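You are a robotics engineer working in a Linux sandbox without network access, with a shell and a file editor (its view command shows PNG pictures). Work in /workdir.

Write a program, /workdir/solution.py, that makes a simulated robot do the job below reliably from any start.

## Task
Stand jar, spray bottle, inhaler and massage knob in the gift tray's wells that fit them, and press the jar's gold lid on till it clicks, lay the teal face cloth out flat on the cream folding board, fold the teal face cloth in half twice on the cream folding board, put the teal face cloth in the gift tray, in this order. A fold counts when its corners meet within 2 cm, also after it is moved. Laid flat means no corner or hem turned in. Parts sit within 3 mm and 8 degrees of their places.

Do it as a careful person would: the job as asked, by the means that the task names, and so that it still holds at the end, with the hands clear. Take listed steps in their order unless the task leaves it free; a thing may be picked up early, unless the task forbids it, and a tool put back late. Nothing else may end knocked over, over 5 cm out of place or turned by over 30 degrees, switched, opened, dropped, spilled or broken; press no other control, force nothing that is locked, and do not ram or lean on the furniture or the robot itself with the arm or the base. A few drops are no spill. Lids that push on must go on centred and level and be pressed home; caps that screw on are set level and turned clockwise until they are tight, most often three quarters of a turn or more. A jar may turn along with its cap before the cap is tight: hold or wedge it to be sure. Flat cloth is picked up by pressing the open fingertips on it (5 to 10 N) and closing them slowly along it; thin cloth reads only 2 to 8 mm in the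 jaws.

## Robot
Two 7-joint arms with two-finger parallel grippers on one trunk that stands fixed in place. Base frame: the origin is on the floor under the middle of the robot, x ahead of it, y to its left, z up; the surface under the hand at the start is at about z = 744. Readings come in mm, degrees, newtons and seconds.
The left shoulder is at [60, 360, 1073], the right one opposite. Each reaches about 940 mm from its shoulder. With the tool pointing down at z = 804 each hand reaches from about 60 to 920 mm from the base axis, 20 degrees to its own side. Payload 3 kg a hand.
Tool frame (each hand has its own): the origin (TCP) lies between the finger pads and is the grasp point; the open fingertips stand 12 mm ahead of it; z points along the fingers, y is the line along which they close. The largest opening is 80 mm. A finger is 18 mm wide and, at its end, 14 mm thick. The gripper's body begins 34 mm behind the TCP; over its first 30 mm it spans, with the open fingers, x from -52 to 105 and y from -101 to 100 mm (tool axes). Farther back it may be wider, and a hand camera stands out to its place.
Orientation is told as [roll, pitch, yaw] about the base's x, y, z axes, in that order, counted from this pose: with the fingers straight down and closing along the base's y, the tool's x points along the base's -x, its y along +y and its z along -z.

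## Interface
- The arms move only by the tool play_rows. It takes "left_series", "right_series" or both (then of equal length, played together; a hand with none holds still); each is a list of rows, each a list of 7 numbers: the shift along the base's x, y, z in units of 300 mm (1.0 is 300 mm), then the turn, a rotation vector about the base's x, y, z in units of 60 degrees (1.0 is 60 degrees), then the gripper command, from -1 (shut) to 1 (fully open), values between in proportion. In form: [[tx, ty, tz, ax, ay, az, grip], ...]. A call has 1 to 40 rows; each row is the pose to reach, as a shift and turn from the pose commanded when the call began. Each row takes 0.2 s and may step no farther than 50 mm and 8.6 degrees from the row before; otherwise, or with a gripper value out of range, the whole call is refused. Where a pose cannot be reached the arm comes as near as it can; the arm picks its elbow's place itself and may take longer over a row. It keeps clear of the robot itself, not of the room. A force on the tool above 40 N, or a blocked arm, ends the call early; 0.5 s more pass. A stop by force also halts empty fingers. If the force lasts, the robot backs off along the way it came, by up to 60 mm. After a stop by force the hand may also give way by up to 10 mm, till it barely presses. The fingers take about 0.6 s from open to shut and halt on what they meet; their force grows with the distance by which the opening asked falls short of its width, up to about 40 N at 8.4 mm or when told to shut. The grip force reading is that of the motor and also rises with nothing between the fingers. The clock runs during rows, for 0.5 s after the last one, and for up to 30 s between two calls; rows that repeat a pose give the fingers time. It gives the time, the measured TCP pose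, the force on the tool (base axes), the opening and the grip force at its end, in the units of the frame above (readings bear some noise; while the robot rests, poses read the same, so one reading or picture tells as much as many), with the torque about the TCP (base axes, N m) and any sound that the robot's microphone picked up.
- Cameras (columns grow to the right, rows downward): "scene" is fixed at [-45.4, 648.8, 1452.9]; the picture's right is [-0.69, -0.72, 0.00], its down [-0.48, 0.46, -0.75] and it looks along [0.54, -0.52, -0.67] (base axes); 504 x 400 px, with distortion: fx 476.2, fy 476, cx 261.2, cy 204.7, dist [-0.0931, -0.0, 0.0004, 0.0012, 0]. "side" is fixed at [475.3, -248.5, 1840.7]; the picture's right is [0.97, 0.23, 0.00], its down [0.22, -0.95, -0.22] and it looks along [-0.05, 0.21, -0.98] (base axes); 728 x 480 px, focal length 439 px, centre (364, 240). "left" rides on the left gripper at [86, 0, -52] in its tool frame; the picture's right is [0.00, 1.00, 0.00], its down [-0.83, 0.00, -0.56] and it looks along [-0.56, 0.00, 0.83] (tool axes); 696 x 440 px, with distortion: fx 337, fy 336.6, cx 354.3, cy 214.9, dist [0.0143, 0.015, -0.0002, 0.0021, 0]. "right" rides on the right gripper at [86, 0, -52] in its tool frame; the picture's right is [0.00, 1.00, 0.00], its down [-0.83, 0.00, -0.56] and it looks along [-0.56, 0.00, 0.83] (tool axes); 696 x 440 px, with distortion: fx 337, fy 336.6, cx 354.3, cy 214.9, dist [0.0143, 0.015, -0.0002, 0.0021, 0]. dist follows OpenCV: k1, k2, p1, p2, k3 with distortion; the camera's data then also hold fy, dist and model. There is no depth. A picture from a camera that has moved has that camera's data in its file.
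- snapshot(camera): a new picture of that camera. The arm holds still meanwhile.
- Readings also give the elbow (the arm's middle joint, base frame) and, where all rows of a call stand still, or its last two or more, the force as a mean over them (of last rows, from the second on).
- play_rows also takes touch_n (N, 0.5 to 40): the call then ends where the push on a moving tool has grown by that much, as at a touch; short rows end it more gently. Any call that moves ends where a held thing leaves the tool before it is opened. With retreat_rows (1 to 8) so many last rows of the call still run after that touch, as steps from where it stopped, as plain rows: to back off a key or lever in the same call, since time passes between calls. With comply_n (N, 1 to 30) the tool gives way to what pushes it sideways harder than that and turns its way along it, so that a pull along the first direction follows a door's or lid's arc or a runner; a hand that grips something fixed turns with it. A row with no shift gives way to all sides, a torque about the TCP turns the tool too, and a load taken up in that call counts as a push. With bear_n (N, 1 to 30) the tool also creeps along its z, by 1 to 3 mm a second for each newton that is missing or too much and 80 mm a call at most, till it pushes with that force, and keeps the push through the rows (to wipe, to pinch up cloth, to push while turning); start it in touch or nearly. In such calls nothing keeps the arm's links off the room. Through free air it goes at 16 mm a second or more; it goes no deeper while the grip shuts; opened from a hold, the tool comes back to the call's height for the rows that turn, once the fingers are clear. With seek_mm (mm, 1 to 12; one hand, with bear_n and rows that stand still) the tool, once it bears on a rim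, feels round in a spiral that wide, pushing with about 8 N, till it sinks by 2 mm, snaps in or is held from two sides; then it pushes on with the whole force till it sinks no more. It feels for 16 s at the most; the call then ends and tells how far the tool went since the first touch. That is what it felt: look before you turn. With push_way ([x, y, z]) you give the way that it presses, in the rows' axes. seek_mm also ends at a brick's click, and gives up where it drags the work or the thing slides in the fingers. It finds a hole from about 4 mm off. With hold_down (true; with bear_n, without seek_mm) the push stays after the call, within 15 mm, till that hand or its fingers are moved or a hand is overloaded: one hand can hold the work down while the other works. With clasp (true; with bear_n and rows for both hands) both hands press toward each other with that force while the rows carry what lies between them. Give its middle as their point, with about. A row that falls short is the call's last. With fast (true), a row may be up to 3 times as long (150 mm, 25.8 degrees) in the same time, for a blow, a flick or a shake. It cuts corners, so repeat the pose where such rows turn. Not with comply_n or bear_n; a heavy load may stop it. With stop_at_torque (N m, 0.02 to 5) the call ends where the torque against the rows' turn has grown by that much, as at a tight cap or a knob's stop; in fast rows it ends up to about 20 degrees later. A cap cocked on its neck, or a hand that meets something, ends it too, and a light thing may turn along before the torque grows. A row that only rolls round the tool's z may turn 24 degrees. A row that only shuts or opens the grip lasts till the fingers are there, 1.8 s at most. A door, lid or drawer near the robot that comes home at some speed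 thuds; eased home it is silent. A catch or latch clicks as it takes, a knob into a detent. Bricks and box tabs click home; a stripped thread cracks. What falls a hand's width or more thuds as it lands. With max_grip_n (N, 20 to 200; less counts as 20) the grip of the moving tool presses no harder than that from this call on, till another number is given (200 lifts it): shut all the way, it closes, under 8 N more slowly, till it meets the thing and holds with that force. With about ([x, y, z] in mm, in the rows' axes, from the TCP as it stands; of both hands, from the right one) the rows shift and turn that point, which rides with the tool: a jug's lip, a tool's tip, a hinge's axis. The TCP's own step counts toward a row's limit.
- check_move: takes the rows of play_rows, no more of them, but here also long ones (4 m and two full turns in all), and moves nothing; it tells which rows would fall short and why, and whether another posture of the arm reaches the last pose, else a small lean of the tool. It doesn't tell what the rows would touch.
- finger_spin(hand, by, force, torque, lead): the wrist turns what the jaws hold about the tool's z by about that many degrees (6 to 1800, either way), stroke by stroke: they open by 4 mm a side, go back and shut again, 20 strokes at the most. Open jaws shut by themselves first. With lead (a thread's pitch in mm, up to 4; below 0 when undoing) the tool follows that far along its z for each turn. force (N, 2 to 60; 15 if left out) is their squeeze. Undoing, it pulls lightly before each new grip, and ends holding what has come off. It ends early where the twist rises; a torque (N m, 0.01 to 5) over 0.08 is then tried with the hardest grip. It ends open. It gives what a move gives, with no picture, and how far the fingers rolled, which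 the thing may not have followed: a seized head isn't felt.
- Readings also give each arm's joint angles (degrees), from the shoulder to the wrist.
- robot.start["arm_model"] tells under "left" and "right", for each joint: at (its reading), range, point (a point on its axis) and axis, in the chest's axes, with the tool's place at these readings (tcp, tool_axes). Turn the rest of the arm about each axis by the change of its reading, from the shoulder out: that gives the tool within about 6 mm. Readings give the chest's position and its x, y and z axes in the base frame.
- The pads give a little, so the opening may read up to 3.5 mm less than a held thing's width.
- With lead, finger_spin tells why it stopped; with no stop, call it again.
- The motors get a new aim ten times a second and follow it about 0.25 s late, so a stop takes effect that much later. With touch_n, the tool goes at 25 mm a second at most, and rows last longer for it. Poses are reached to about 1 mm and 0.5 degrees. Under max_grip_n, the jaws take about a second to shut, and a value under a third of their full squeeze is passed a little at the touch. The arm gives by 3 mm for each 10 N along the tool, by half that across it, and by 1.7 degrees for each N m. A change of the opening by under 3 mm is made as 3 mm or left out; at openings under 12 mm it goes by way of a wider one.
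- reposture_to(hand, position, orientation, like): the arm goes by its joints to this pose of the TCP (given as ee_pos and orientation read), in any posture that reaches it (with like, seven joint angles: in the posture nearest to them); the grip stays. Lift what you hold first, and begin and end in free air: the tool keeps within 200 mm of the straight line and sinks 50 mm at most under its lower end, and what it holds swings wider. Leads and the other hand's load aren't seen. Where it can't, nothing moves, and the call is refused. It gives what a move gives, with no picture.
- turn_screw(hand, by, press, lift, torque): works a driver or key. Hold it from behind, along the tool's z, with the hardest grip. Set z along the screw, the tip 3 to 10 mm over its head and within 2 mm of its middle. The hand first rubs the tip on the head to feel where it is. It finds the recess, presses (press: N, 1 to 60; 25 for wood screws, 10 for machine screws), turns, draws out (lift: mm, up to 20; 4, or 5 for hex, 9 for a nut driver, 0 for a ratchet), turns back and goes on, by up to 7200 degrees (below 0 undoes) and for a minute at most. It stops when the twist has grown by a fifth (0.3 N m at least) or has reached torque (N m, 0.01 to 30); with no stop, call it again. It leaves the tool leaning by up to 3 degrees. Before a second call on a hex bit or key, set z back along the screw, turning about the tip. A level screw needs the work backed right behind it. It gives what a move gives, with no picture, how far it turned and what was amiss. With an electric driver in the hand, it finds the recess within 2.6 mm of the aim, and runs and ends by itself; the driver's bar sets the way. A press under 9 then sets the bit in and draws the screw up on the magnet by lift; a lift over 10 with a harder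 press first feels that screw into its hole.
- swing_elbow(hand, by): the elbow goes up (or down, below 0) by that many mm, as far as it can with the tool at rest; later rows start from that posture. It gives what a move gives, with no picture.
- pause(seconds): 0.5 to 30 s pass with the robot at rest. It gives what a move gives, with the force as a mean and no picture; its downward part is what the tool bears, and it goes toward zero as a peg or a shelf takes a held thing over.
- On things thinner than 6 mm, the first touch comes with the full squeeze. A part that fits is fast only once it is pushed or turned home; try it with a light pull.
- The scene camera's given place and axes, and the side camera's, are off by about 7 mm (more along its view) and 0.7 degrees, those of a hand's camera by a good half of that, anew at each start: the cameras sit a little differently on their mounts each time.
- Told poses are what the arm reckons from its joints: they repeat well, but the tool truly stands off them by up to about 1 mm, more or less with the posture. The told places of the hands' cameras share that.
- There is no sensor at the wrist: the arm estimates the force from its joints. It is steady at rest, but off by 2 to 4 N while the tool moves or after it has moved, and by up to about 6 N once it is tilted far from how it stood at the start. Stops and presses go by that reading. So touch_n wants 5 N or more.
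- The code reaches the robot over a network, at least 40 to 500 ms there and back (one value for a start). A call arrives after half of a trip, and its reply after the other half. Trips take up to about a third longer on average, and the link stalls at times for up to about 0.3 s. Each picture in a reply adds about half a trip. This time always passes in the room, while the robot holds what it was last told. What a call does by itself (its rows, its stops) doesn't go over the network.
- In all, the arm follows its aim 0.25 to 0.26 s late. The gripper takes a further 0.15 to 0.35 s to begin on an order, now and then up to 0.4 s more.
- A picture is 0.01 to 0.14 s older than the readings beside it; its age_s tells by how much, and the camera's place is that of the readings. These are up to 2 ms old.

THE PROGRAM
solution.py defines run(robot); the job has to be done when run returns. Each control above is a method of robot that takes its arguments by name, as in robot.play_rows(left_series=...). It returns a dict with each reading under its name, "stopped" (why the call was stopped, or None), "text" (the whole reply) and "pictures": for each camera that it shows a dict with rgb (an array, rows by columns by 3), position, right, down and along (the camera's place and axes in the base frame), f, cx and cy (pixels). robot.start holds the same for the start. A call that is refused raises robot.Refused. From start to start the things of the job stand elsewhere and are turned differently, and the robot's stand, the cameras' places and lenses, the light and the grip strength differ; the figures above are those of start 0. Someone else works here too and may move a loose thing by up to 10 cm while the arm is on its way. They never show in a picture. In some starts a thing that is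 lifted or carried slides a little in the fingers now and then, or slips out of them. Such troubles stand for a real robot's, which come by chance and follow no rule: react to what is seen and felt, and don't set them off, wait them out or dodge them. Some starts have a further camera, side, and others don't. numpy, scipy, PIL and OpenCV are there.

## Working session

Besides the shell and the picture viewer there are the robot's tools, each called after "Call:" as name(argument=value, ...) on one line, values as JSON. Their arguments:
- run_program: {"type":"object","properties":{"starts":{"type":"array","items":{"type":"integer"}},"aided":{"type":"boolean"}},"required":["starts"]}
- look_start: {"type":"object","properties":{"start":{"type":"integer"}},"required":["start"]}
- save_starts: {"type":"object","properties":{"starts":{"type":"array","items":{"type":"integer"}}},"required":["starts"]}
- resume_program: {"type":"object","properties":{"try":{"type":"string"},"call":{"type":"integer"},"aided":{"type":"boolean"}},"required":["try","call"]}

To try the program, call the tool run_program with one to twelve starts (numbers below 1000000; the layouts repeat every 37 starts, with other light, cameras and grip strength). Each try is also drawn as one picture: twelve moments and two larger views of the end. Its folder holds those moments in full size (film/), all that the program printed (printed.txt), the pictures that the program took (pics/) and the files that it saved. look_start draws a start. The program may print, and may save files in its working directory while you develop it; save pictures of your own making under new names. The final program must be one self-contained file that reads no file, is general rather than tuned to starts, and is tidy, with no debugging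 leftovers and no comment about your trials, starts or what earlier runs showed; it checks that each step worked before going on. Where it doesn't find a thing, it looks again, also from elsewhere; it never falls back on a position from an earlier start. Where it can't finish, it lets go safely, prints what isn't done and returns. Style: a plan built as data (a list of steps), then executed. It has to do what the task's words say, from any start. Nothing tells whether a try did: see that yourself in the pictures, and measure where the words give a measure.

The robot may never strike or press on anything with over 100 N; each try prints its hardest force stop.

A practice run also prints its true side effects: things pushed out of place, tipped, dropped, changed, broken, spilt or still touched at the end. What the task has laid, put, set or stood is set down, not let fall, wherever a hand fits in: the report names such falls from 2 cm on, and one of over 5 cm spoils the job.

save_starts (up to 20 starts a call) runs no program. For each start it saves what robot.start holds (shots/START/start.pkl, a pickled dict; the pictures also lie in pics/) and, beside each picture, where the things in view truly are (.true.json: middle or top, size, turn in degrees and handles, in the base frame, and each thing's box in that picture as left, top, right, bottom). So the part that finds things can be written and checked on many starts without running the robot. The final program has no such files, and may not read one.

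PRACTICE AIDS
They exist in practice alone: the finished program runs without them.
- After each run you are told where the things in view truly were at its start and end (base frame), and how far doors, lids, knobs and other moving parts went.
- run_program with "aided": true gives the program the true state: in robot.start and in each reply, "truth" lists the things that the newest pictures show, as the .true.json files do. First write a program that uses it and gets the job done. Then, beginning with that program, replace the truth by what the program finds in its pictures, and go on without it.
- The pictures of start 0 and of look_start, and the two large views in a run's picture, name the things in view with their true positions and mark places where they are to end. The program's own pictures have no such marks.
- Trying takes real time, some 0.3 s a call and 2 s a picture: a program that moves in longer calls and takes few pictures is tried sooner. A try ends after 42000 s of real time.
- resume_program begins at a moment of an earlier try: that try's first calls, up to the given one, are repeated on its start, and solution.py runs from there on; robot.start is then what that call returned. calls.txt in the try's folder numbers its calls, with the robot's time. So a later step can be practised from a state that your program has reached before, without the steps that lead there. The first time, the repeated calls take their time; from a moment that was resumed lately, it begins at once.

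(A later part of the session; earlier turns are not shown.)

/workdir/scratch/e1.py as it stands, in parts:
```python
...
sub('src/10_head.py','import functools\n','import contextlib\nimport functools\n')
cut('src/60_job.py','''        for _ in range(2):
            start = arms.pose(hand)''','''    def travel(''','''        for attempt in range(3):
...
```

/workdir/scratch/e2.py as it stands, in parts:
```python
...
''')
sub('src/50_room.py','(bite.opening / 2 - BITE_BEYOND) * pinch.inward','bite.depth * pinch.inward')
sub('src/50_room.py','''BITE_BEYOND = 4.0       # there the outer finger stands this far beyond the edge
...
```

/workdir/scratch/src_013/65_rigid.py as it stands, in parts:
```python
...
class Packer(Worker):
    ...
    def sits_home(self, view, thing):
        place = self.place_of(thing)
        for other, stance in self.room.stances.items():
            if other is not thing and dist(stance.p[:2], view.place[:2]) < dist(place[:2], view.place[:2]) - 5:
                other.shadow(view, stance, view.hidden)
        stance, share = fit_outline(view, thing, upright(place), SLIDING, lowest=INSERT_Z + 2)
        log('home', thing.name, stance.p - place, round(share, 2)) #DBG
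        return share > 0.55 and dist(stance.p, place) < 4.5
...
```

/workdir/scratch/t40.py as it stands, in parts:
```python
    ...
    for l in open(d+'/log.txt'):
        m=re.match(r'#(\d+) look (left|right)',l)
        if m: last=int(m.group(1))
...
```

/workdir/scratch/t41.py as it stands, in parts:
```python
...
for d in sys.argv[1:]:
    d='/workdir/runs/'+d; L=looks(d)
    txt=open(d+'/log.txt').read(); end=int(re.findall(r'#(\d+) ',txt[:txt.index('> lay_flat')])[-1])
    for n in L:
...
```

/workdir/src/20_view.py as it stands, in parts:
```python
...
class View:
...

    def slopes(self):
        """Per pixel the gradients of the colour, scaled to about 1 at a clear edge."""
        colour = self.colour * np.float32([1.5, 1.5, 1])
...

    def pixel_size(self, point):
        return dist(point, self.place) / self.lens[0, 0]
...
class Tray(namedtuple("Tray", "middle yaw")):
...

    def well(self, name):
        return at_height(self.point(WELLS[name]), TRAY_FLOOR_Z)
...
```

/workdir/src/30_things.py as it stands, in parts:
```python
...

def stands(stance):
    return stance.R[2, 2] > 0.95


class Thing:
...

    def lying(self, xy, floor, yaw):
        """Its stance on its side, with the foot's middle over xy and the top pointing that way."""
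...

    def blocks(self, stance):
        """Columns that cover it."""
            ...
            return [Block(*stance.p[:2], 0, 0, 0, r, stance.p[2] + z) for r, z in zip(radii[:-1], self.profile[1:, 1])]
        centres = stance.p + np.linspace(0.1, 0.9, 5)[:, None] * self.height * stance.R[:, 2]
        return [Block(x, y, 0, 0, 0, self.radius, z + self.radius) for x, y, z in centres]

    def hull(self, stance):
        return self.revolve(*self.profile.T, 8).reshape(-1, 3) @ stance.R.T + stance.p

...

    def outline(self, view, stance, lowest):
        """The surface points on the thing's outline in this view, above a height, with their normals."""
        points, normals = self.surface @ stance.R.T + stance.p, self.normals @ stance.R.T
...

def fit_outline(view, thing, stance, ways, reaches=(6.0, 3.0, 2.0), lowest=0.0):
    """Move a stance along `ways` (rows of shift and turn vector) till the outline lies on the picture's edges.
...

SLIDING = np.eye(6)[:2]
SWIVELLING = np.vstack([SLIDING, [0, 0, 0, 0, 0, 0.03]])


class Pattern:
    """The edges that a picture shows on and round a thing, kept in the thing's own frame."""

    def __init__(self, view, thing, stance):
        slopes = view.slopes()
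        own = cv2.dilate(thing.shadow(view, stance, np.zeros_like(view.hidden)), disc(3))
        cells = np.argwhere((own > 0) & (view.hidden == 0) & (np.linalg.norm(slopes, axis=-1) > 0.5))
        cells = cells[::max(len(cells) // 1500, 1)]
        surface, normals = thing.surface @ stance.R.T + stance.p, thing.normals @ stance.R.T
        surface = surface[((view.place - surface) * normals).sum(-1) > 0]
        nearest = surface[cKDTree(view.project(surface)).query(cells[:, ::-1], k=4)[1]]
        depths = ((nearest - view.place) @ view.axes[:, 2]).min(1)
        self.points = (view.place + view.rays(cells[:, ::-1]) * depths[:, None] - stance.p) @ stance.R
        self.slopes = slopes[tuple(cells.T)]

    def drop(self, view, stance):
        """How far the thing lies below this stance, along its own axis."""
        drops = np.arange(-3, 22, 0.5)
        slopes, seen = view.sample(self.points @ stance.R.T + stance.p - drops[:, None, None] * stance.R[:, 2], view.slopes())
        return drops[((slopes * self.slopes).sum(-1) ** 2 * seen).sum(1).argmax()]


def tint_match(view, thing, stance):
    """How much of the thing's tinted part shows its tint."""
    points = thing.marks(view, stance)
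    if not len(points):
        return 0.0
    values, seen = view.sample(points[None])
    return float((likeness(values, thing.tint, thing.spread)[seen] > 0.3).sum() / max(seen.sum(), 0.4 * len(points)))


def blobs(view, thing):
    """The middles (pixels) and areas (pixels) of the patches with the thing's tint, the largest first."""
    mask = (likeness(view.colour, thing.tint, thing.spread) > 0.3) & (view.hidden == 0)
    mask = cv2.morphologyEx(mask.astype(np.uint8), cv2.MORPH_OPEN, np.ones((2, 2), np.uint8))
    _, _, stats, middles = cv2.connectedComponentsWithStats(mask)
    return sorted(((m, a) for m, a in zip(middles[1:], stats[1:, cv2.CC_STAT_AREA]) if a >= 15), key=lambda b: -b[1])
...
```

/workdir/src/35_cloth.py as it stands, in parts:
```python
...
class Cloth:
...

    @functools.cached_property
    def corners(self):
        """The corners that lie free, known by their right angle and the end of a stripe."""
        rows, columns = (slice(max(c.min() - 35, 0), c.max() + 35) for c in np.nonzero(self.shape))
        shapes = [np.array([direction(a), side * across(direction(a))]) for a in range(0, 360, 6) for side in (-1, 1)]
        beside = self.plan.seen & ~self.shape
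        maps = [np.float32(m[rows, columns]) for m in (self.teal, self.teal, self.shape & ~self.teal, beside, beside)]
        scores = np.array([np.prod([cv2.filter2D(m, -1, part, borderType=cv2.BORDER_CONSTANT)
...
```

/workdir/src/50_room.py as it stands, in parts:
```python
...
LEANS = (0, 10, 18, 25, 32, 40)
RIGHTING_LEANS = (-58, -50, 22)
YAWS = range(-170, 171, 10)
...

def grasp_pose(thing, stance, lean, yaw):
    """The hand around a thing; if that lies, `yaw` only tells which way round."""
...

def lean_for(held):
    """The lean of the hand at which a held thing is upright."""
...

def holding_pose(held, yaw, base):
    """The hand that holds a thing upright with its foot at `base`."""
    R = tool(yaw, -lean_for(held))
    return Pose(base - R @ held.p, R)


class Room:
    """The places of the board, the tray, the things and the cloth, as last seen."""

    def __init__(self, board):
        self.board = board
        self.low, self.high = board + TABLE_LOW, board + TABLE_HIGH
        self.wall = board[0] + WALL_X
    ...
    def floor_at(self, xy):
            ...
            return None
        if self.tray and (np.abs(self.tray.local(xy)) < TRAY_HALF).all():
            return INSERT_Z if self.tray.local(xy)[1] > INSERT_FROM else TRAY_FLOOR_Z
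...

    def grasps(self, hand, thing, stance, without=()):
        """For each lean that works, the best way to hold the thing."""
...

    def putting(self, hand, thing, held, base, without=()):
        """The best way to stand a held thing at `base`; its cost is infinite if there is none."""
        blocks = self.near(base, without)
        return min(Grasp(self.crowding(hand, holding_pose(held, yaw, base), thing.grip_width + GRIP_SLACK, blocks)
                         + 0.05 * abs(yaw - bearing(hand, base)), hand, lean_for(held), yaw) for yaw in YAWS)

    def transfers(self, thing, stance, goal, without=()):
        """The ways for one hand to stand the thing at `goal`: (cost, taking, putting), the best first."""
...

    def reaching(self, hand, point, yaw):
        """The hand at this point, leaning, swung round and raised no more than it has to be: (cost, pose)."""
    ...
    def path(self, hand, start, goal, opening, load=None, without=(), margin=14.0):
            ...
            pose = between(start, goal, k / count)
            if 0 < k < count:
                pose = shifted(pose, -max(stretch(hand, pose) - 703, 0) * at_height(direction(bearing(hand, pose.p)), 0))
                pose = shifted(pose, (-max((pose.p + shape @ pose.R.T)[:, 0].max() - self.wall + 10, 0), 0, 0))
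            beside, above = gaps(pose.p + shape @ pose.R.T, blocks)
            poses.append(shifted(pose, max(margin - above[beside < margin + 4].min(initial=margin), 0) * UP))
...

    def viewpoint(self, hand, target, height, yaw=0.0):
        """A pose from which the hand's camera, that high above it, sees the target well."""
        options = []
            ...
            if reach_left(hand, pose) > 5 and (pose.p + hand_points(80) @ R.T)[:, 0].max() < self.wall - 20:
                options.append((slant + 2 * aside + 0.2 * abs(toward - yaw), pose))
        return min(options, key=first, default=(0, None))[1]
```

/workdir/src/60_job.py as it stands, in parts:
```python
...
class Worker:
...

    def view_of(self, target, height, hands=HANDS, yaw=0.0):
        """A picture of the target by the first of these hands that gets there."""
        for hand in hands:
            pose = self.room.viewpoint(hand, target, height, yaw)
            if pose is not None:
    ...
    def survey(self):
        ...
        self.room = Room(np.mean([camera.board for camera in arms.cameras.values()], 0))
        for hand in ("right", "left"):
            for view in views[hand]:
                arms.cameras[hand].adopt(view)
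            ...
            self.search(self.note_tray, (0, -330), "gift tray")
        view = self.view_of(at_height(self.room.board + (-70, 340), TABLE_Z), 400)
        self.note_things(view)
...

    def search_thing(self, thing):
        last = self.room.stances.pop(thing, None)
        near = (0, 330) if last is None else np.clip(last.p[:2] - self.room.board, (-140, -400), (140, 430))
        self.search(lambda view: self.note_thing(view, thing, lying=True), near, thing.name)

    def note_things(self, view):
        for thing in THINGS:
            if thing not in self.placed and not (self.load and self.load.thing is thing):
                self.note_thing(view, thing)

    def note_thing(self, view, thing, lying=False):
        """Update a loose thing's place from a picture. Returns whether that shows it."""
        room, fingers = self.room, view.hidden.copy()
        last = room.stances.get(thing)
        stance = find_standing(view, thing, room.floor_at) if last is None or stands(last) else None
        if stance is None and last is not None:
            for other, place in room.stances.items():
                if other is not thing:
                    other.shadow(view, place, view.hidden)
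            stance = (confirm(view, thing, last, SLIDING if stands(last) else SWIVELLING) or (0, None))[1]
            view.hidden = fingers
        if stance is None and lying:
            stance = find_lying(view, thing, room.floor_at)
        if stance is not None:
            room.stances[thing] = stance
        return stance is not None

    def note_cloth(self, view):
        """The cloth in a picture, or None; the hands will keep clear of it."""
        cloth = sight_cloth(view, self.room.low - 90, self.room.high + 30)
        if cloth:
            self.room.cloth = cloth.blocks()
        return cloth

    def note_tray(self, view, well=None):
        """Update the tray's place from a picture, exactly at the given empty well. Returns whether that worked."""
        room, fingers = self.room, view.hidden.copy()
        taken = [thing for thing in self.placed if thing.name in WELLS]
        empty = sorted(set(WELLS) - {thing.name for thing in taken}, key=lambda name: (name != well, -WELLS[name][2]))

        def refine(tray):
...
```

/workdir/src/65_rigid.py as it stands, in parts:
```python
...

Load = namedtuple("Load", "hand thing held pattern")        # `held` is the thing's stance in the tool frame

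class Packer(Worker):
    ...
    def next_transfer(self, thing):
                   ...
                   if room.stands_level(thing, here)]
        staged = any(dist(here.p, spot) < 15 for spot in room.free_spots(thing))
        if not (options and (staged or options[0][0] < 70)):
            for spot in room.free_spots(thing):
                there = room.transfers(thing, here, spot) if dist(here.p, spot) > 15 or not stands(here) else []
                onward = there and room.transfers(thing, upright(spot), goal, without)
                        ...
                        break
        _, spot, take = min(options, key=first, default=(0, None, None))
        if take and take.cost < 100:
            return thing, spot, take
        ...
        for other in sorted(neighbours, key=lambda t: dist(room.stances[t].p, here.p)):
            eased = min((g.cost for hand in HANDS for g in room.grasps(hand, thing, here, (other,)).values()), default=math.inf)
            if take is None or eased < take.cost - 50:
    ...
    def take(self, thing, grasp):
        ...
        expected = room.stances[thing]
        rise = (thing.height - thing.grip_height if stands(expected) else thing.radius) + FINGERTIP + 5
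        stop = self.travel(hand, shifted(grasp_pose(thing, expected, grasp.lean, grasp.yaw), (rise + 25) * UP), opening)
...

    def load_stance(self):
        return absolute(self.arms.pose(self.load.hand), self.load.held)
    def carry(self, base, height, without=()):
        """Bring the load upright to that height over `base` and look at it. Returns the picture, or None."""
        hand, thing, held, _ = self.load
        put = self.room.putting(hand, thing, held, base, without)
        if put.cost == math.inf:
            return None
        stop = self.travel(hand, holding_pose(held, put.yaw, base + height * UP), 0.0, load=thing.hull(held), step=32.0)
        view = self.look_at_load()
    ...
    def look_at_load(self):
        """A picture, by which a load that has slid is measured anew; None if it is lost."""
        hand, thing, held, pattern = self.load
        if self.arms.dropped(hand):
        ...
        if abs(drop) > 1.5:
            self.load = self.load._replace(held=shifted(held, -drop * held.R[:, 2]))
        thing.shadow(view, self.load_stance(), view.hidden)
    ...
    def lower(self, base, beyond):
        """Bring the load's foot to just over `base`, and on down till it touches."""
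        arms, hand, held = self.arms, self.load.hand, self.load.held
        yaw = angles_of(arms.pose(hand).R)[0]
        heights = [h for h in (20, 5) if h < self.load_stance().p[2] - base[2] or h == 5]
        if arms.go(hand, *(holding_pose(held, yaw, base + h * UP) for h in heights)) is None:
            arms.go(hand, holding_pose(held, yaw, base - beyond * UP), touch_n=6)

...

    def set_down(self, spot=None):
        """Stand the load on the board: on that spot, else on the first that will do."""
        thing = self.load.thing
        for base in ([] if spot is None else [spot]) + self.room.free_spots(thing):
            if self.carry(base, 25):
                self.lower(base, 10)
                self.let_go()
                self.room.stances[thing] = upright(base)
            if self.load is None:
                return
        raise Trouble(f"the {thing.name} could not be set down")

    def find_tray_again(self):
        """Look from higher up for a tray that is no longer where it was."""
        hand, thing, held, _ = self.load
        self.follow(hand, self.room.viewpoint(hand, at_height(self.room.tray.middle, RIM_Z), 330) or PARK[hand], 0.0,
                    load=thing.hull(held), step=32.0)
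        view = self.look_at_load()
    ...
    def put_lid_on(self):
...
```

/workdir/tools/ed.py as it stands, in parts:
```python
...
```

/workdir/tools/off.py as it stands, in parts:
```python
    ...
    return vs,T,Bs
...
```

View /workdir/scratch/m.png

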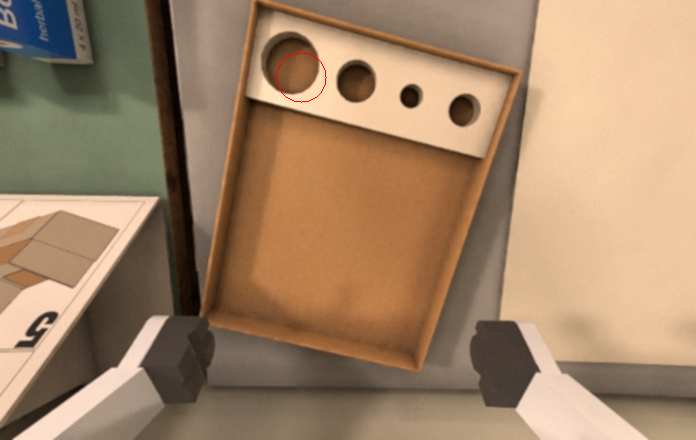

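```bash
cd /workdir; cp -r src scratch/src_023; python3 - <<'E'
import sys; sys.path.insert(0,'tools')
from ed import *
sub('src/20_view.py','''    def slopes(self):
''','''    @functools.cached_property
    def slopes(self):
''')
sub('src/20_view.py','''    def pixel_size(self''','''    @functools.cached_property
    def grain(self):
        """Per pixel the direction across the edge, as a vector at twice its angle."""
        u, v = self.slopes[..., :3], self.slopes[..., 3:]
        return np.dstack([(u * u - v * v).sum(-1), 2 * (u * v).sum(-1)])

    def pixel_size(self''')
f='src/30_things.py'
sub(f,'slopes = view.slopes()','slopes = view.slopes')
sub(f,'view.slopes())','view.slopes)')
cut(f,'    def lying(self','    def blocks(self','''    def middle(self, stance):
        return stance.p + self.height / 2 * stance.R[:, 2]

    def bottom(self, stance):
        return self.hull(stance)[:, 2].min()

    def resting(self, R, xy, floor):
        """Its stance with these axes on that floor, with its middle over xy."""
        stance = Pose(at_height(xy, floor) - self.height / 2 * R[:, 2], R)
        return shifted(stance, (floor - self.bottom(stance)) * UP)

''')
sub(f,'''        centres = stance.p + np.linspace(0.1, 0.9, 5)[:, None] * self.height * stance.R[:, 2]
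        return [Block(x, y, 0, 0, 0, self.radius, z + self.radius) for x, y, z in centres]
''','''        heights = np.linspace(0.1, 0.9, 5) * self.height
        return [Block(x, y, 0, 0, 0, r, z + r) for (x, y, z), r in
                zip(stance.p + heights[:, None] * stance.R[:, 2], np.interp(heights, *self.profile.T[::-1]) + 2)]
''')
sub(f,'return self.revolve(*self.profile.T, 8)','return self.revolve(*self.profile.T, 12)')
sub(f,'''    def outline(self, view, stance, lowest):
        """The surface points on the thing's outline in this view, above a height, with their normals."""''','''    def outline(self, view, stance, lowest=0.0):
        """The surface points on the thing's outline in this view, above a height, with their normals."""''')
cut(f,'def fit_outline(','class Pattern','''SLIDING = np.eye(6)[:2]
SWIVELLING = np.vstack([SLIDING, [0, 0, 0, 0, 0, 0.03]])
TUMBLING = np.diag([1, 1, 1, 0.03, 0.03, 0.03])


def fit_outline(views, thing, stance, ways=SLIDING, reaches=(6.0, 3.0, 2.0), lowest=0.0):
    """Move a stance along `ways` (rows of shift and turn vector) till the outline lies on the pictures' edges."""
    for reach in reaches:
        outlines = [(view, *thing.outline(view, stance, lowest)) for view in views]
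        found = [(points, normals, *colour_edges(view, points, normals, reach)) for view, points, normals in outlines if len(points) > 20]
        if not found:
            break
        points, normals, offsets, sharp = map(np.concatenate, zip(*found))
        middle = thing.middle(stance)
        effect = np.hstack([normals, np.cross(points - middle, normals)]) @ ways.T
        amount = np.zeros(len(ways))
        for tolerance in (reach, reach / 2, reach / 4, reach / 5):
            weight = np.minimum(sharp / 0.06, 1) / (1 + ((offsets - effect @ amount) / tolerance) ** 2) ** 2
            amount = np.linalg.solve((effect.T * weight) @ effect + 0.5 * np.eye(len(ways)), (effect.T * weight) @ offsets)
        move = amount @ ways
        swing = Rotation.from_rotvec(move[3:]).as_matrix()
        stance = Pose(middle + move[:3] + swing @ (stance.p - middle), swing @ stance.R)
    return stance


def grain_along(view, points, normals):
    """The grain that a picture has where it shows this outline."""
    u, v = (view.project(points + 0.5 * normals) - view.project(points)).T
    return np.column_stack([u * u - v * v, 2 * u * v]) / (u * u + v * v + 1e-9)[:, None]


def edge_match(view, thing, stance, lowest=0.0):
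    """How much of the thing's outline lies along edges of the picture."""
    points, normals = thing.outline(view, stance, lowest)
    if len(points) < 20:
        return 0.0
    grain, seen = view.sample(points[:, None] + normals[:, None] * view.pixel_size(stance.p) * [[-1], [0], [1]], view.grain)
    hits = (grain * grain_along(view, points, normals)[:, None]).sum(-1).max(1) > 0.4
    return float(hits[seen.all(1)].sum() / max(seen.all(1).sum(), 0.3 * len(points)))


''') if False else None
E
python3 - <<'E'
import sys; sys.path.insert(0,'/workdir/tools')
from ed import *
f='src/30_things.py'
cut(f,'def fit_outline(','class Pattern','''SLIDING = np.eye(6)[:2]
SWIVELLING = np.vstack([SLIDING, [0, 0, 0, 0, 0, 0.03]])
TUMBLING = np.diag([1, 1, 1, 0.03, 0.03, 0.03])


def fit_outline(views, thing, stance, ways=SLIDING, reaches=(6.0, 3.0, 2.0), lowest=0.0):
    """Move a stance along `ways` (rows of shift and turn vector) till the outline lies on the pictures' edges."""
    for reach in reaches:
        outlines = [(view, *thing.outline(view, stance, lowest)) for view in views]
        found = [(points, normals, *colour_edges(view, points, normals, reach))
                 for view, points, normals in outlines if len(points) > 20]
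        if not found:
            break
        points, normals, offsets, sharp = map(np.concatenate, zip(*found))
        middle = thing.middle(stance)
        effect = np.hstack([normals, np.cross(points - middle, normals)]) @ ways.T
        amount = np.zeros(len(ways))
        for tolerance in (reach, reach / 2, reach / 4, reach / 5):
            weight = np.minimum(sharp / 0.06, 1) / (1 + ((offsets - effect @ amount) / tolerance) ** 2) ** 2
            amount = np.linalg.solve((effect.T * weight) @ effect + 0.5 * np.eye(len(ways)), (effect.T * weight) @ offsets)
        move = amount @ ways
        swing = Rotation.from_rotvec(move[3:]).as_matrix()
        stance = Pose(middle + move[:3] + swing @ (stance.p - middle), swing @ stance.R)
    return stance


def grain_along(view, points, normals):
    """The grain that a picture has where it shows this outline."""
    u, v = (view.project(points + 0.5 * normals) - view.project(points)).T
    return np.column_stack([u * u - v * v, 2 * u * v]) / (u * u + v * v + 1e-9)[:, None]


def edge_match(view, thing, stance, lowest=0.0):
    """How much of the thing's outline lies along edges of the picture."""
    points, normals = thing.outline(view, stance, lowest)
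    if len(points) < 20:
        return 0.0
    nearby = points[:, None] + normals[:, None] * view.pixel_size(stance.p) * [[-1], [0], [1]]
    grain, seen = view.sample(nearby, view.grain)
    hits = (grain * grain_along(view, points, normals)[:, None]).sum(-1).max(1) > 0.4
    return float(hits[seen.all(1)].sum() / max(seen.all(1).sum(), 0.3 * len(points)))


''')
cut(f,'def blobs(',None,'''def tinted_pixels(view, thing):
    mask = (likeness(view.colour, thing.tint, thing.spread) > 0.3) & (view.hidden == 0)
    return cv2.morphologyEx(mask.astype(np.uint8), cv2.MORPH_OPEN, np.ones((2, 2), np.uint8))


def confirm(view, thing, stance, ways=SLIDING):
    """How well the picture shows the thing near this stance, and the fitted stance; or 0 and None."""
    stance = fit_outline([view], thing, stance, ways)
    edges, tinted = edge_match(view, thing, stance), tint_match(view, thing, stance)
    return (edges * tinted, stance) if edges > 0.72 and tinted > 0.35 else (0, None)


def find_standing(view, thing, floor_at):
    """Where the thing stands upright in this view, or None. `floor_at` gives the height of a place, or None."""
    _, _, stats, middles = cv2.connectedComponentsWithStats(tinted_pixels(view, thing))
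    found = [(0, None)]
    for area, middle in sorted(zip(stats[1:, cv2.CC_STAT_AREA], middles[1:]), key=first)[-25:]:
        xy = view.on_plane(middle, TABLE_Z + np.mean(thing.tinted))[0]
        floor = floor_at(xy)
        marks = [] if floor is None or area < 15 else thing.marks(view, upright([*xy, floor]))
        if len(marks) < 5:
            continue
        hull = cv2.convexHull(view.project(marks).astype(np.float32))
        if 0.25 < area / max(cv2.contourArea(hull), 1.0) < 3.0:
            height = marks[:, 2].mean()
            xy = xy + view.on_plane(middle, height)[0] - view.on_plane(hull.mean(0), height)[0]
            found.append(confirm(view, thing, upright([*xy, floor])))
    return max(found, key=first)[1]


ATTITUDES = [turn(UP, yaw) @ turn((0, 1, 0), tilt)
             for tilt, step in ((0, 360), (45, 30), (90, 15), (135, 60), (180, 360)) for yaw in range(0, 360, step)]


def guess_stances(view, thing, floor_at, tile=60.0, margin=200):
    """The likeliest stances of a thing that may have fallen any way, by sliding its outlines over the picture."""
    tinted = tinted_pixels(view, thing)
    if not tinted.any():
        return []
    places = view.on_plane(np.argwhere(tinted)[:, ::-1], TABLE_Z + 20)
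    tiles, counts = np.unique(np.round(places / tile) * tile, axis=0, return_counts=True)
    maps = np.dstack([cv2.GaussianBlur(view.grain * (view.hidden == 0)[..., None], (0, 0), 1.5), cv2.dilate(tinted, disc(2))])
    maps = np.pad(maps, ((margin, margin), (margin, margin), (0, 0)))
    found = []
    for xy, R in itertools.product(tiles[counts > 12], ATTITUDES):
        floor = next(filter(None, map(floor_at, xy + tile / 2 * np.vstack([(0, 0), ring(4)]))), None)
        if floor is None:
            continue
        stance = thing.resting(R, xy - (np.mean(thing.tinted) - thing.height / 2) * R[:2, 2], floor)
        (points, normals), marks = thing.outline(view, stance), thing.marks(view, stance)
        if len(points) < 20 or len(marks) < 5:
            continue
        points, normals, marks = (a[::max(len(a) // count, 1)] for a, count in ((points, 60), (normals, 60), (marks, 15)))
        steps = np.arange(-(reach := min(round(0.6 * tile / view.pixel_size(stance.p)), 60)), reach + 1, 2)
        shifts = np.stack(np.meshgrid(steps, steps), -1).reshape(-1, 1, 2)

        def under(spots):
            u, v = (np.round(view.project(spots)).astype(int) + shifts + margin).T
            return maps[v.clip(0, maps.shape[0] - 1), u.clip(0, maps.shape[1] - 1)]

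        scores = np.einsum("psk,pk->s", under(points)[..., :2], grain_along(view, points, normals)) / len(points)
        scores *= np.minimum(under(marks)[..., 2].mean(0) / 0.6, 1)
        middle = thing.middle(stance)
        place = view.on_plane(view.project(middle) + shifts[scores.argmax()], middle[2])[0]
        found.append((scores.max(), shifted(stance, at_height(place - middle[:2], 0))))
    fitted = [fit_outline([view], thing, stance, TUMBLING[[0, 1, 3, 4, 5]], (5.0, 4.0, 3.0, 2.0))
              for score, stance in sorted(found, key=first)[-12:] if score > 0.15]
    rated = [(edge_match(view, thing, s), s) for s in fitted if tint_match(view, thing, s) > 0.3]
    return [stance for edges, stance in sorted(rated, key=first)[::-1] if edges > 0.6]


def triangulate(views, thing, stance):
    """How well two pictures show the thing near a stance that was guessed in the first, and the fitted stance."""
    ray = thing.middle(stance) - views[0].place
    stance = max((shifted(stance, ray / ray[2] * rise) for rise in range(-18, 55, 3)),
                 key=lambda s: edge_match(views[1], thing, s) * min(tint_match(views[1], thing, s) + 0.2, 0.6))
    stance = fit_outline(views, thing, stance, TUMBLING, (6.0, 5.0, 4.0, 3.0, 2.0, 2.0))
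    edges = [edge_match(view, thing, stance) for view in views]
    tinted = np.mean([tint_match(view, thing, stance) for view in views])
    return (sum(edges) + tinted if min(edges) > 0.6 and sum(edges) > 1.4 and tinted > 0.3 else 0), stance
''')
E
cat > scratch/t42.py <<'E'
import sys; sys.path.insert(0,'/workdir/tools')
from off import *
def tilt(s): return np.degrees(np.arccos(s.R[2,2]))
for d,th,k,pairs in (('023_start9',KNOB,'knob',((70,77),(75,87),(80,97),(85,107))),('023_start24',BOTTLE,'bottle',((55,57),)),('023_start12',KNOB,'knob',((118,None),)),('023_start24',KNOB,'knob',((125,121),)),('023_start7',KNOB,'knob',((16,18),)),('023_start24',INHALER,'inhaler',((98,100),(102,104)))):
  for a,b in pairs:
    v,r=load('/workdir/runs/'+d,a); room=Room(r['board']); room.tray=r['tray'] and Tray(*r['tray'])
    t0=time.time(); g=guess_stances(v,th,room.floor_at); T=[(t['centre'],t['tilt']) for t in r['truth'] if k in t['name']]
    print(d,a,T,f'{time.time()-t0:.1f}s',[(th.middle(s).round(),round(tilt(s)),round(heading(s.R[:,2])),round(edge_match(v,th,s),2)) for s in g[:3]])
    if b and b in looks('/workdir/runs/'+d):
        w,_=load('/workdir/runs/'+d,b); t0=time.time()
        for s in g[:3]:
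            sc,s=triangulate([v,w],th,s); print('    ',round(sc,2),th.middle(s),round(tilt(s)),round(heading(s.R[:,2])),f'{time.time()-t0:.1f}s')
E
python3 scratch/t42.py
```

```text
023_start9 70 [([664.0, 403.0, 756.0], 81)] 2.0s [(array([664., 403., 759.]), 84, -89, 1.0), (array([664., 403., 759.]), 90, -87, 1.0), (array([664., 403., 759.]), 83, -90, 1.0)]
     2.96 [664.34 402.89 756.24] 81 -89 0.1s
     2.96 [664.34 402.89 756.23] 81 -89 0.2s
     2.96 [664.34 402.89 756.22] 81 -89 0.2s
023_start9 75 [([664.0, 403.0, 756.0], 81)] 1.8s [(array([664., 403., 759.]), 84, -89, 1.0), (array([664., 403., 759.]), 87, -87, 1.0), (array([661., 402., 768.]), 124, -74, 0.94)]
     2.98 [664.46 402.91 756.14] 81 -89 0.1s
     2.98 [664.47 402.92 756.13] 81 -89 0.2s
     2.57 [663.91 402.53 758.13] 108 -81 0.2s
023_start9 80 [([664.0, 403.0, 756.0], 81)] 2.4s [(array([664., 403., 759.]), 83, -89, 1.0), (array([664., 403., 759.]), 87, -87, 1.0), (array([663., 403., 759.]), 82, -91, 1.0)]
     2.97 [664.46 402.72 755.85] 81 -89 0.1s
     2.97 [664.46 402.72 755.85] 81 -90 0.2s
     2.97 [664.46 402.72 755.82] 81 -89 0.3s
023_start9 85 [([664.0, 403.0, 756.0], 81)] 3.0s [(array([664., 403., 759.]), 84, -89, 1.0), (array([663., 403., 759.]), 87, -87, 1.0), (array([661., 402., 768.]), 124, -74, 0.94)]
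     2.99 [664.47 402.79 755.76] 81 -89 0.1s
     2.99 [664.47 402.79 755.75] 81 -89 0.2s
     0 [661.58 401.82 765.  ] 118 -77 0.3s
023_start24 55 [([617.0, 126.0, 758.0], 99)] 0.7s [(array([618., 126., 759.]), 97, 173, 0.91), (array([617., 126., 759.]), 103, 171, 0.89), (array([618., 120., 781.]), 51, -174, 0.89)]
     2.67 [617.61 125.46 758.58] 99 172 0.2s
     2.68 [617.61 125.46 758.59] 99 172 0.2s
     2.09 [618.15 123.99 763.95] 60 -178 0.3s
023_start12 118 [([570.0, -33.0, 756.0], 81)] 10.4s [(array([571., -32., 763.]), 80, 52, 1.0), (array([571., -31., 763.]), 80, 52, 1.0), (array([571., -32., 763.]), 89, 53, 1.0)]
023_start24 125 [([599.0, 484.0, 769.0], 0)] 11.9s []
023_start7 16 [([668.0, 548.0, 769.0], 0)] 10.5s [(array([ 545., -248.,  769.]), 3, 38, 1.0), (array([ 538., -251.,  769.]), 178, -177, 0.96), (array([ 534., -253.,  768.]), 50, 17, 0.78)]
023_start24 98 [([716.0, 170.0, 777.0], 0), ([479.0, -539.0, 781.0], 0)] 0.4s [(array([717., 170., 777.]), 0, 63, 0.93)]
     0 [713.12 167.03 789.35] 2 -152 0.1s
023_start24 102 [([716.0, 170.0, 777.0], 0), ([479.0, -539.0, 781.0], 0)] 0.4s [(array([717., 170., 777.]), 0, -61, 0.85), (array([733., 172., 773.]), 44, 9, 0.69)]
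     2.72 [716.67 169.68 777.92] 0 -126 0.1s
     0 [730.83 172.99 774.63] 38 12 0.1s
```

```bash
cd /workdir; python3 - <<'E'
import sys; sys.path.insert(0,'/workdir/tools')
from ed import *
f='src/30_things.py'
sub(f,'''def stands(stance):
    return stance.R[2, 2] > 0.95
''','''def tilt(stance):
    return math.degrees(math.acos(np.clip(stance.R[2, 2], -1, 1)))


def stands(stance):
    return tilt(stance) < 7
''')
sub(f,'''             for tilt, step in ((0, 360), (45, 30), (90, 15), (135, 60), (180, 360))''','''             for angle, step in ((0, 360), (45, 30), (90, 15), (135, 60), (180, 360))''')
sub(f,'turn((0, 1, 0), tilt)','turn((0, 1, 0), angle)')
sub(f,'''        steps = np.arange(-(reach := min(round(0.6 * tile / view.pixel_size(stance.p)), 60)), reach + 1, 2)
''','''        reach = min(round(0.6 * tile / view.pixel_size(stance.p)), 60)
        steps = np.arange(-reach, reach + 1, 2)
''')
f='src/50_room.py'
sub(f,'RIGHTING_LEANS = (-58, -50, 22)','FALLEN_LEANS = (-58, -50, -35, -18, 0, 12, 22, 30, 38)')
cut(f,'def grasp_pose(','def lean_for','')
sub(f,'''def holding_pose(held, yaw, base):
    """The hand that holds a thing upright with its foot at `base`."""
    R = tool(yaw, -lean_for(held))
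    return Pose(base - R @ held.p, R)
''','''def holding_pose(held, yaw, base):
    """The hand that holds a thing upright with its foot at `base`."""
    R = tool(yaw, -lean_for(held))
    return Pose(base - R @ held.p, R)


def on_its_side(thing, held):
    """What counts as a held thing's foot and upright axes when it is to be laid down."""
    R = tool(0, -wrap(lean_for(held) - 90, 180))
    stance = absolute(Pose(np.zeros(3), R), held)
    return relative(Pose(np.zeros(3), R), upright(at_height(thing.middle(stance), thing.bottom(stance))))
''')
cut(f,'    def grasps(self','    def putting(','''    def grasp_pose(self, thing, stance, lean, yaw):
        """The hand around a thing, near its upper end."""
        if tilt(stance) < 20:
            height = thing.grip_height - FINGERTIP + tip_depth(lean)
            return Pose(stance.p + height * stance.R[:, 2], tool(yaw, -lean))
        height = min(thing.grip_height, thing.height + 2)
        point = stance.p + (height if tilt(stance) < 120 else thing.height - height) * stance.R[:, 2]
        if tilt(stance) < 160:
            yaw += wrap(heading(stance.R[:, 2]) - yaw, 180)
        lowest = max(self.floor_at(point + 22 * at_height(direction(yaw + side), 0)) or TABLE_Z for side in (-90, 90))
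        return Pose(at_height(point, max(point[2], lowest + 3 + tip_depth(lean))), tool(yaw, -lean))

    def grasps(self, hand, thing, stance, without=()):
        """The best way to hold the thing for each slant that it may have between the fingers."""
        blocks, best = self.near(stance.p, (thing, *without)), {}
        yaws = [wrap(heading(stance.R[:, 2]) + side) for side in (0, 180)] if 20 <= tilt(stance) < 160 else YAWS
        for lean, yaw in itertools.product(LEANS if tilt(stance) < 20 else FALLEN_LEANS, yaws):
            pose = self.grasp_pose(thing, stance, lean, yaw)
            slant = round(lean_for(relative(pose, stance)))
            if abs(slant) > 105 and tilt(stance) < 120 or abs(yaw) > 172 or self.reach_over(thing, stance, pose):
                continue
            cost = self.crowding(hand, pose, thing.grip_width + GRIP_SLACK, blocks)
            cost += 0.5 * abs(lean) + 0.05 * abs(yaw - bearing(hand, stance.p))
            cost += sum(80 for place, other in self.failures if other.hand == hand and dist(place, stance.p) < 10
                        and abs(other.lean - lean) < 5 and abs(other.yaw - yaw) < 25)
            if cost < (best[slant].cost if slant in best else math.inf):
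                best[slant] = Grasp(cost, hand, lean, yaw)
        return list(best.values())

''')
sub(f,' or abs(yaw) > 172 or self.reach_over(thing, stance, pose):',':')
cut(f,'    def transfers(self','    def reaching(','''    def transfers(self, thing, stance, goal, without=(), laying=False):
        """The ways for one hand to stand, or lay, the thing at `goal`: (cost, taking, putting), the best first."""
        found = []
        for hand in HANDS:
            for take in self.grasps(hand, thing, stance):
                held = relative(self.grasp_pose(thing, stance, take.lean, take.yaw), stance)
                put = self.putting(hand, thing, on_its_side(thing, held) if laying else held, goal, (thing, *without))
                if put.cost < math.inf:
                    found.append((take.cost + put.cost + 0.5 * abs(put.lean), take, put))
        return sorted(found)

''')
sub(f,'''        blocks = self.near(base, without)
        return min(Grasp''','''        blocks = self.near(base, without)
        if not -80 < lean_for(held) < 50:
            return Grasp(math.inf, hand, 0, 0)
        return min(Grasp''')
sub(f,'''            if 0 < k < count:
''','''            if 0 < k < count:
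                if load is not None:
                    pose = Pose(at_height(pose.p, min(start.p[2], goal.p[2])), pose.R)
''')
sub(f,'''    def viewpoint(self, hand, target, height, yaw=0.0):
        """A pose from which the hand's camera, that high above it, sees the target well."""''','''    def viewpoint(self, hand, target, height, yaw=0.0, aslant=0.0):
        """A pose from which the hand's camera, that high above it, sees the target well, from straight above or aslant."""''')
sub(f,'options.append((slant + 2 * aside','options.append((abs(slant - aslant) + 2 * aside')

f='src/60_job.py'
sub(f,'''    def view_of(self, target, height, hands=HANDS, yaw=0.0):''','''    def view_of(self, target, height, hands=HANDS, yaw=0.0, aslant=0.0):''')
sub(f,'viewpoint(hand, target, height, yaw)','viewpoint(hand, target, height, yaw, aslant)')
cut(f,'        for hand in ("right", "left"):\n            for view in views[hand]:','        view = self.view_of(at_height(self.room.board + (-70, 340)','''        views = [arms.cameras[hand].adopt(view) for hand in ("right", "left") for view in views[hand]]
        if not any(map(self.note_tray, views)):
            self.search(self.note_tray, (0, -330), "gift tray")
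        for view in views:
            self.note_things(view)
''')
cut(f,'    def search_thing(self','    def note_cloth(','''    def search_thing(self, thing):
        """Find a thing that is not where it was, however it has come to lie."""
        last = self.room.stances.pop(thing, None)
        near = (0, 330) if last is None else np.clip(last.p[:2] - self.room.board, (-140, -400), (140, 430))
        self.search(lambda view: self.examine(view, thing), near, thing.name)

    def examine(self, view, thing):
        """Follow up what looks like the thing in a picture with a second one. Returns whether it is the thing."""
        room, tried = self.room, []
        with self.hiding(view, thing):
            guesses = guess_stances(view, thing, room.floor_at)
            for middle in map(thing.middle, guesses):
                if len(tried) == 2 or any(dist(middle, other) < 30 for other in tried):
                    continue
                tried.append(middle)
                for yaw, aslant in sorted(((0, 0), (0, 28), (55, 28), (-55, 28)), key=lambda way: abs(
                        dist(unit(view.place - middle), unit([*-math.tan(math.radians(way[1])) * direction(way[0]), 1])) - 0.55))[:2]:
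                    second = self.view_of(middle, 230, self.nearest_hands(middle), yaw, aslant)
                    with self.hiding(second, thing):
                        score, stance = max((triangulate([view, second], thing, guess) for guess in guesses), key=first)
                    log('examine', score, thing.middle(stance), tilt(stance), heading(stance.R[:, 2])) #DBG
                    if score:
                        floor = room.floor_at(stance.p) or TABLE_Z
                        level = stands(stance) and abs(stance.p[2] - floor) < 6
                        room.stances[thing] = upright(at_height(thing.middle(stance), floor)) if level else stance
                        return True
        return False

    @contextlib.contextmanager
    def hiding(self, view, thing):
        """Meanwhile the picture does not count where other things cover it from nearer by."""
        fingers, place = view.hidden.copy(), self.room.stances.get(thing)
        for other, stance in self.room.stances.items():
            if other is not thing and (place is None or dist(stance.p[:2], view.place[:2]) < dist(place.p[:2], view.place[:2]) - 5):
                other.shadow(view, stance, view.hidden)
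        yield
        view.hidden = fingers

    def note_things(self, view):
        for thing in THINGS:
            if thing not in self.placed and not (self.load and self.load.thing is thing):
                self.note_thing(view, thing)

    def note_thing(self, view, thing):
        """Update a loose thing's place from a picture. Returns whether that shows it."""
        room, stance = self.room, None
        last = room.stances.get(thing)
        if last is not None:
            with self.hiding(view, thing):
                stance = confirm(view, thing, last, SLIDING if stands(last) else SWIVELLING)[1]
        if stance is None and (last is None or stands(last)):
            stance = find_standing(view, thing, lambda xy: None if room.tray.covers(xy, 15) else room.floor_at(xy))
        if stance is not None:
            room.stances[thing] = stance
        return stance is not None

''')
sub('src/20_view.py','''    def well(self, name):''','''    def covers(self, xy, margin=0.0):
        return bool((np.abs(self.local(xy)) < TRAY_HALF + margin).all())

    def well(self, name):''')
sub('src/50_room.py','if self.tray and (np.abs(self.tray.local(xy)) < TRAY_HALF).all():','if self.tray and self.tray.covers(xy):')

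f='src/65_rigid.py'
sub(f,'''Load = namedtuple("Load", "hand thing held pattern")        # `held` is the thing's stance in the tool frame''',
'''# What a hand carries. In the tool frame, `held` is its stance, and `rest` the foot and axes that are to be set upright.
Load = namedtuple("Load", "hand thing held rest pattern")''')
sub(f,'''        _, spot, take = min(options, key=first, default=(0, None, None))
''','''        if not stands(here) and not (staged and options):
            for spot in room.free_spots(thing)[:3]:
                options += [(cost + 250, spot, take) for cost, take, _ in room.transfers(thing, here, spot, laying=True)[:1]]
        _, spot, take = min(options, key=first, default=(0, None, None))
''')
sub(f,'staged = any(dist(here.p, spot) < 15 for','staged = any(dist(thing.middle(here)[:2], spot[:2]) < 20 for')
sub(f,'if dist(here.p, spot) > 15 or not stands(here)','if dist(here.p, spot) > 20 or not stands(here)')
sub(f,'room.grasps(hand, thing, here, (other,)).values())','room.grasps(hand, thing, here, (other,)))')
cut(f,'        rise = (thing.height','    def load_stance','''        pose = room.grasp_pose(thing, expected, grasp.lean, grasp.yaw)
        rise = thing.hull(expected)[:, 2].max() - pose.p[2] + FINGERTIP + 8
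        above = shifted(pose, (rise + 25) * UP)
        stop = self.travel(hand, above, opening)
        view = arms.look(hand)
        self.note_things(view)
        seen = self.note_thing(view, thing)
        if not seen:
            self.search_thing(thing)
        stance = room.stances[thing]
        if dist(stance.p, expected.p) > 8 or abs(tilt(stance) - tilt(expected)) > 8:
            return False
        if not seen:
            stop = self.travel(hand, above, opening)
        pose = room.grasp_pose(thing, stance, grasp.lean, grasp.yaw)
        if not (stop or arms.go(hand, shifted(pose, rise * UP)) or arms.go(hand, pose, touch_n=9)):
            arms.grip(hand, 0.0)
            if -5 < arms.width(hand) - thing.grip_width < 8:
                view, across_jaws = arms.look(hand), pose.R[:, 1]
                axis = stance.R[:, 2]
                R = turn(np.cross(across_jaws, axis), math.degrees(math.asin(axis @ across_jaws))) @ stance.R
                stance = fit_outline([view], thing, Pose(thing.middle(stance) - thing.height / 2 * R[:, 2], R), reaches=(4.0, 2.0))
                held = relative(view.hand, stance)
                self.load = Load(hand, thing, held, held, Pattern(view, thing, stance))
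                del room.stances[thing]
                return True
            arms.grip(hand, opening)
        room.failures.append((stance.p, grasp))
        arms.go(hand, shifted(arms.pose(hand), (rise + 25) * UP))
        return False

''')
sub(f,'''        """Bring the load upright to that height over `base` and look at it. Returns the picture, or None."""
        hand, thing, held, _ = self.load
        put = self.room.putting(hand, thing, held, base, without)''','''        """Bring the load to that height over `base` and look at it. Returns the picture, or None."""
        hand, thing, held, rest, _ = self.load
        put = self.room.putting(hand, thing, rest, base, without)''')
sub(f,'holding_pose(held, put.yaw, base + height * UP)','holding_pose(rest, put.yaw, base + height * UP)')
sub(f,'hand, thing, held, pattern = self.load','hand, thing, held, rest, pattern = self.load')
sub(f,'''            self.load = self.load._replace(held=shifted(held, -drop * held.R[:, 2]))''','''            slid = -drop * held.R[:, 2]
            self.load = self.load._replace(held=shifted(held, slid), rest=shifted(rest, slid))''')
sub(f,'''        arms, hand, held = self.arms, self.load.hand, self.load.held
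        yaw = angles_of(arms.pose(hand).R)[0]
        heights = [h for h in (20, 5) if h < self.load_stance().p[2] - base[2] or h == 5]
        if arms.go(hand, *(holding_pose(held, yaw, base + h * UP) for h in heights)) is None:
            arms.go(hand, holding_pose(held, yaw, base - beyond * UP), touch_n=6)''','''        arms, hand, rest = self.arms, self.load.hand, self.load.rest
        yaw = angles_of(arms.pose(hand).R)[0]
        heights = [h for h in (20, 5) if h < absolute(arms.pose(hand), rest).p[2] - base[2] or h == 5]
        if arms.go(hand, *(holding_pose(rest, yaw, base + h * UP) for h in heights)) is None:
            arms.go(hand, holding_pose(rest, yaw, base - beyond * UP), touch_n=6)''')
cut(f,'    def set_down(','    def find_tray_again','''    def set_down(self, spot=None):
        """Stand the load on the board: on that spot, else on the first that will do; failing that, lay it there."""
        thing = self.load.thing
        for laying, base in itertools.product((False, True), ([] if spot is None else [spot]) + self.room.free_spots(thing)):
            if laying:
                self.load = self.load._replace(rest=on_its_side(thing, self.load.held))
            if self.carry(base, 25):
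                self.lower(base, 10)
                self.let_go()
                self.room.stances[thing] = upright(base)
                if laying:
                    self.search_thing(thing)
            if self.load is None:
                return
        raise Trouble(f"the {thing.name} could not be set down")

''')
sub(f,'''        hand, thing, held, _ = self.load
        self.follow''','''        hand, thing, held = self.load[:3]
        self.follow''')
sub(f,'''            jar, share = fit_outline(view, JAR, self.room.stances[JAR], SLIDING, lowest=INSERT_Z + 2)
''','''            jar = fit_outline([view], JAR, self.room.stances[JAR], lowest=INSERT_Z + 2)
            share = edge_match(view, JAR, jar, INSERT_Z + 2)
''')
cut(f,'        place, fingers = self.place_of(thing)',"        log('home'",'''        place = self.place_of(thing)
        with self.hiding(view, thing):
            stance = fit_outline([view], thing, upright(place), lowest=INSERT_Z + 2)
            share = edge_match(view, thing, stance, INSERT_Z + 2)
            tinted = tint_match(view, thing, stance) if place[2] + thing.tinted[1] > RIM_Z else 1.0
''')
sub(f,'''        votes = [self.sits_home(self.arms.look(hand), thing)]
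        self.placed.add(thing)
        self.room.stances[thing] = upright(self.place_of(thing))
''','''        self.placed.add(thing)
        self.room.stances[thing] = upright(self.place_of(thing))
        votes = [self.sits_home(self.arms.look(hand), thing)]
''')
E
grep -n "find_lying\|\.lying(\|blobs(\|grasp_pose(\|fit_outline(" src/*.py | cut -c1-150
cat > scratch/t43.py <<'E'
"""sits_home and on_jar scores with edge_match on saved runs"""
import sys; sys.path.insert(0,'/workdir/tools')
from off import *
res={}
N={t.name:t for t in THINGS}
for d in sys.argv[1:]:
    d='/workdir/runs/'+d; last=None; placed=set()
    for l in open(d+'/log.txt'):
        m=re.match(r'#(\d+) look',l)
        if m: last=int(m.group(1))
        m=re.match(r'home ([a-z ]+) \[',l) or re.match(r'(jar) \[',l)
        if not m: continue
        th=N[m.group(1).strip()]; v,r=load(d,last); w=Worker.__new__(Packer); w.room=Room(r['board']); w.room.tray=Tray(*r['tray']); placed.add(th)
        w.room.stances={t:upright(w.place_of(t)) for t in placed}
        if l.startswith('jar'):
            T=[t for t in r['truth'] if t['name']=='gold lid']
            if T: LID.shadow(v,upright(np.array(T[0]['centre'],float)-8*UP),v.hidden)
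        with w.hiding(v,th):
            s=fit_outline([v],th,upright(w.place_of(th)),lowest=INSERT_Z+2); e=edge_match(v,th,s,INSERT_Z+2)
        res.setdefault(l.split()[0]+' '+th.name,[]).append(round(e,2))
for k,a in res.items(): print(k,sorted(a))
E
python3 scratch/t43.py $(ls runs | grep ^023_)
```

```text
src/30_things.py:122:def fit_outline(views, thing, stance, ways=SLIDING, reaches=(6.0, 3.0, 2.0), lowest=0.0):
src/30_things.py:198:    stance = fit_outline([view], thing, stance, ways)
src/30_things.py:257:    fitted = [fit_outline([view], thing, stance, TUMBLING[[0, 1, 3, 4, 5]], (5.0, 4.0, 3.0, 2.0))
src/30_things.py:268:    stance = fit_outline(views, thing, stance, TUMBLING, (6.0, 5.0, 4.0, 3.0, 2.0, 2.0))
src/50_room.py:106:    def grasp_pose(self, thing, stance, lean, yaw):
src/50_room.py:123:            pose = self.grasp_pose(thing, stance, lean, yaw)
src/50_room.py:148:                held = relative(self.grasp_pose(thing, stance, take.lean, take.yaw), stance)
src/65_rigid.py:64:        pose = room.grasp_pose(thing, expected, grasp.lean, grasp.yaw)
src/65_rigid.py:78:        pose = room.grasp_pose(thing, stance, grasp.lean, grasp.yaw)
src/65_rigid.py:85:                stance = fit_outline([view], thing, Pose(thing.middle(stance) - thing.height / 2 * R[:, 2], R), reaches=(4.0, 2.0))
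src/65_rigid.py:206:            jar = fit_outline([view], JAR, self.room.stances[JAR], lowest=INSERT_Z + 2)
src/65_rigid.py:236:            stance = fit_outline([view], thing, upright(place), lowest=INSERT_Z + 2)
home jar [0.98, 0.99, 0.99, 1.0, 1.0, 1.0, 1.0, 1.0, 1.0, 1.0, 1.0, 1.0, 1.0, 1.0, 1.0, 1.0, 1.0, 1.0, 1.0, 1.0, 1.0, 1.0, 1.0, 1.0]
home spray bottle [0.93, 0.93, 0.94, 0.94, 0.94, 0.94, 0.94, 0.94, 0.95, 0.95, 0.96, 0.96, 0.96, 0.96, 0.96, 0.96, 0.96, 0.97, 0.98, 0.98, 0.99, 0.99, 1.0, 1.0]
home inhaler [0.82, 0.85, 0.86, 0.86, 0.86, 0.88, 0.88, 0.97, 0.97, 0.99, 0.99, 0.99, 0.99, 0.99, 1.0, 1.0, 1.0, 1.0, 1.0, 1.0, 1.0, 1.0, 1.0, 1.0]
jar jar [0.98, 0.99, 0.99, 1.0, 1.0, 1.0, 1.0, 1.0, 1.0, 1.0, 1.0, 1.0]
home gold lid [0.97, 1.0, 1.0, 1.0, 1.0, 1.0, 1.0, 1.0, 1.0, 1.0, 1.0, 1.0, 1.0, 1.0, 1.0, 1.0, 1.0, 1.0, 1.0, 1.0, 1.0, 1.0, 1.0, 1.0]
home massage knob [0.9, 0.91, 0.93, 0.93, 0.95, 0.96, 0.96, 0.97, 0.98, 0.98, 0.99, 1.0, 1.0, 1.0, 1.0, 1.0, 1.0, 1.0]
```

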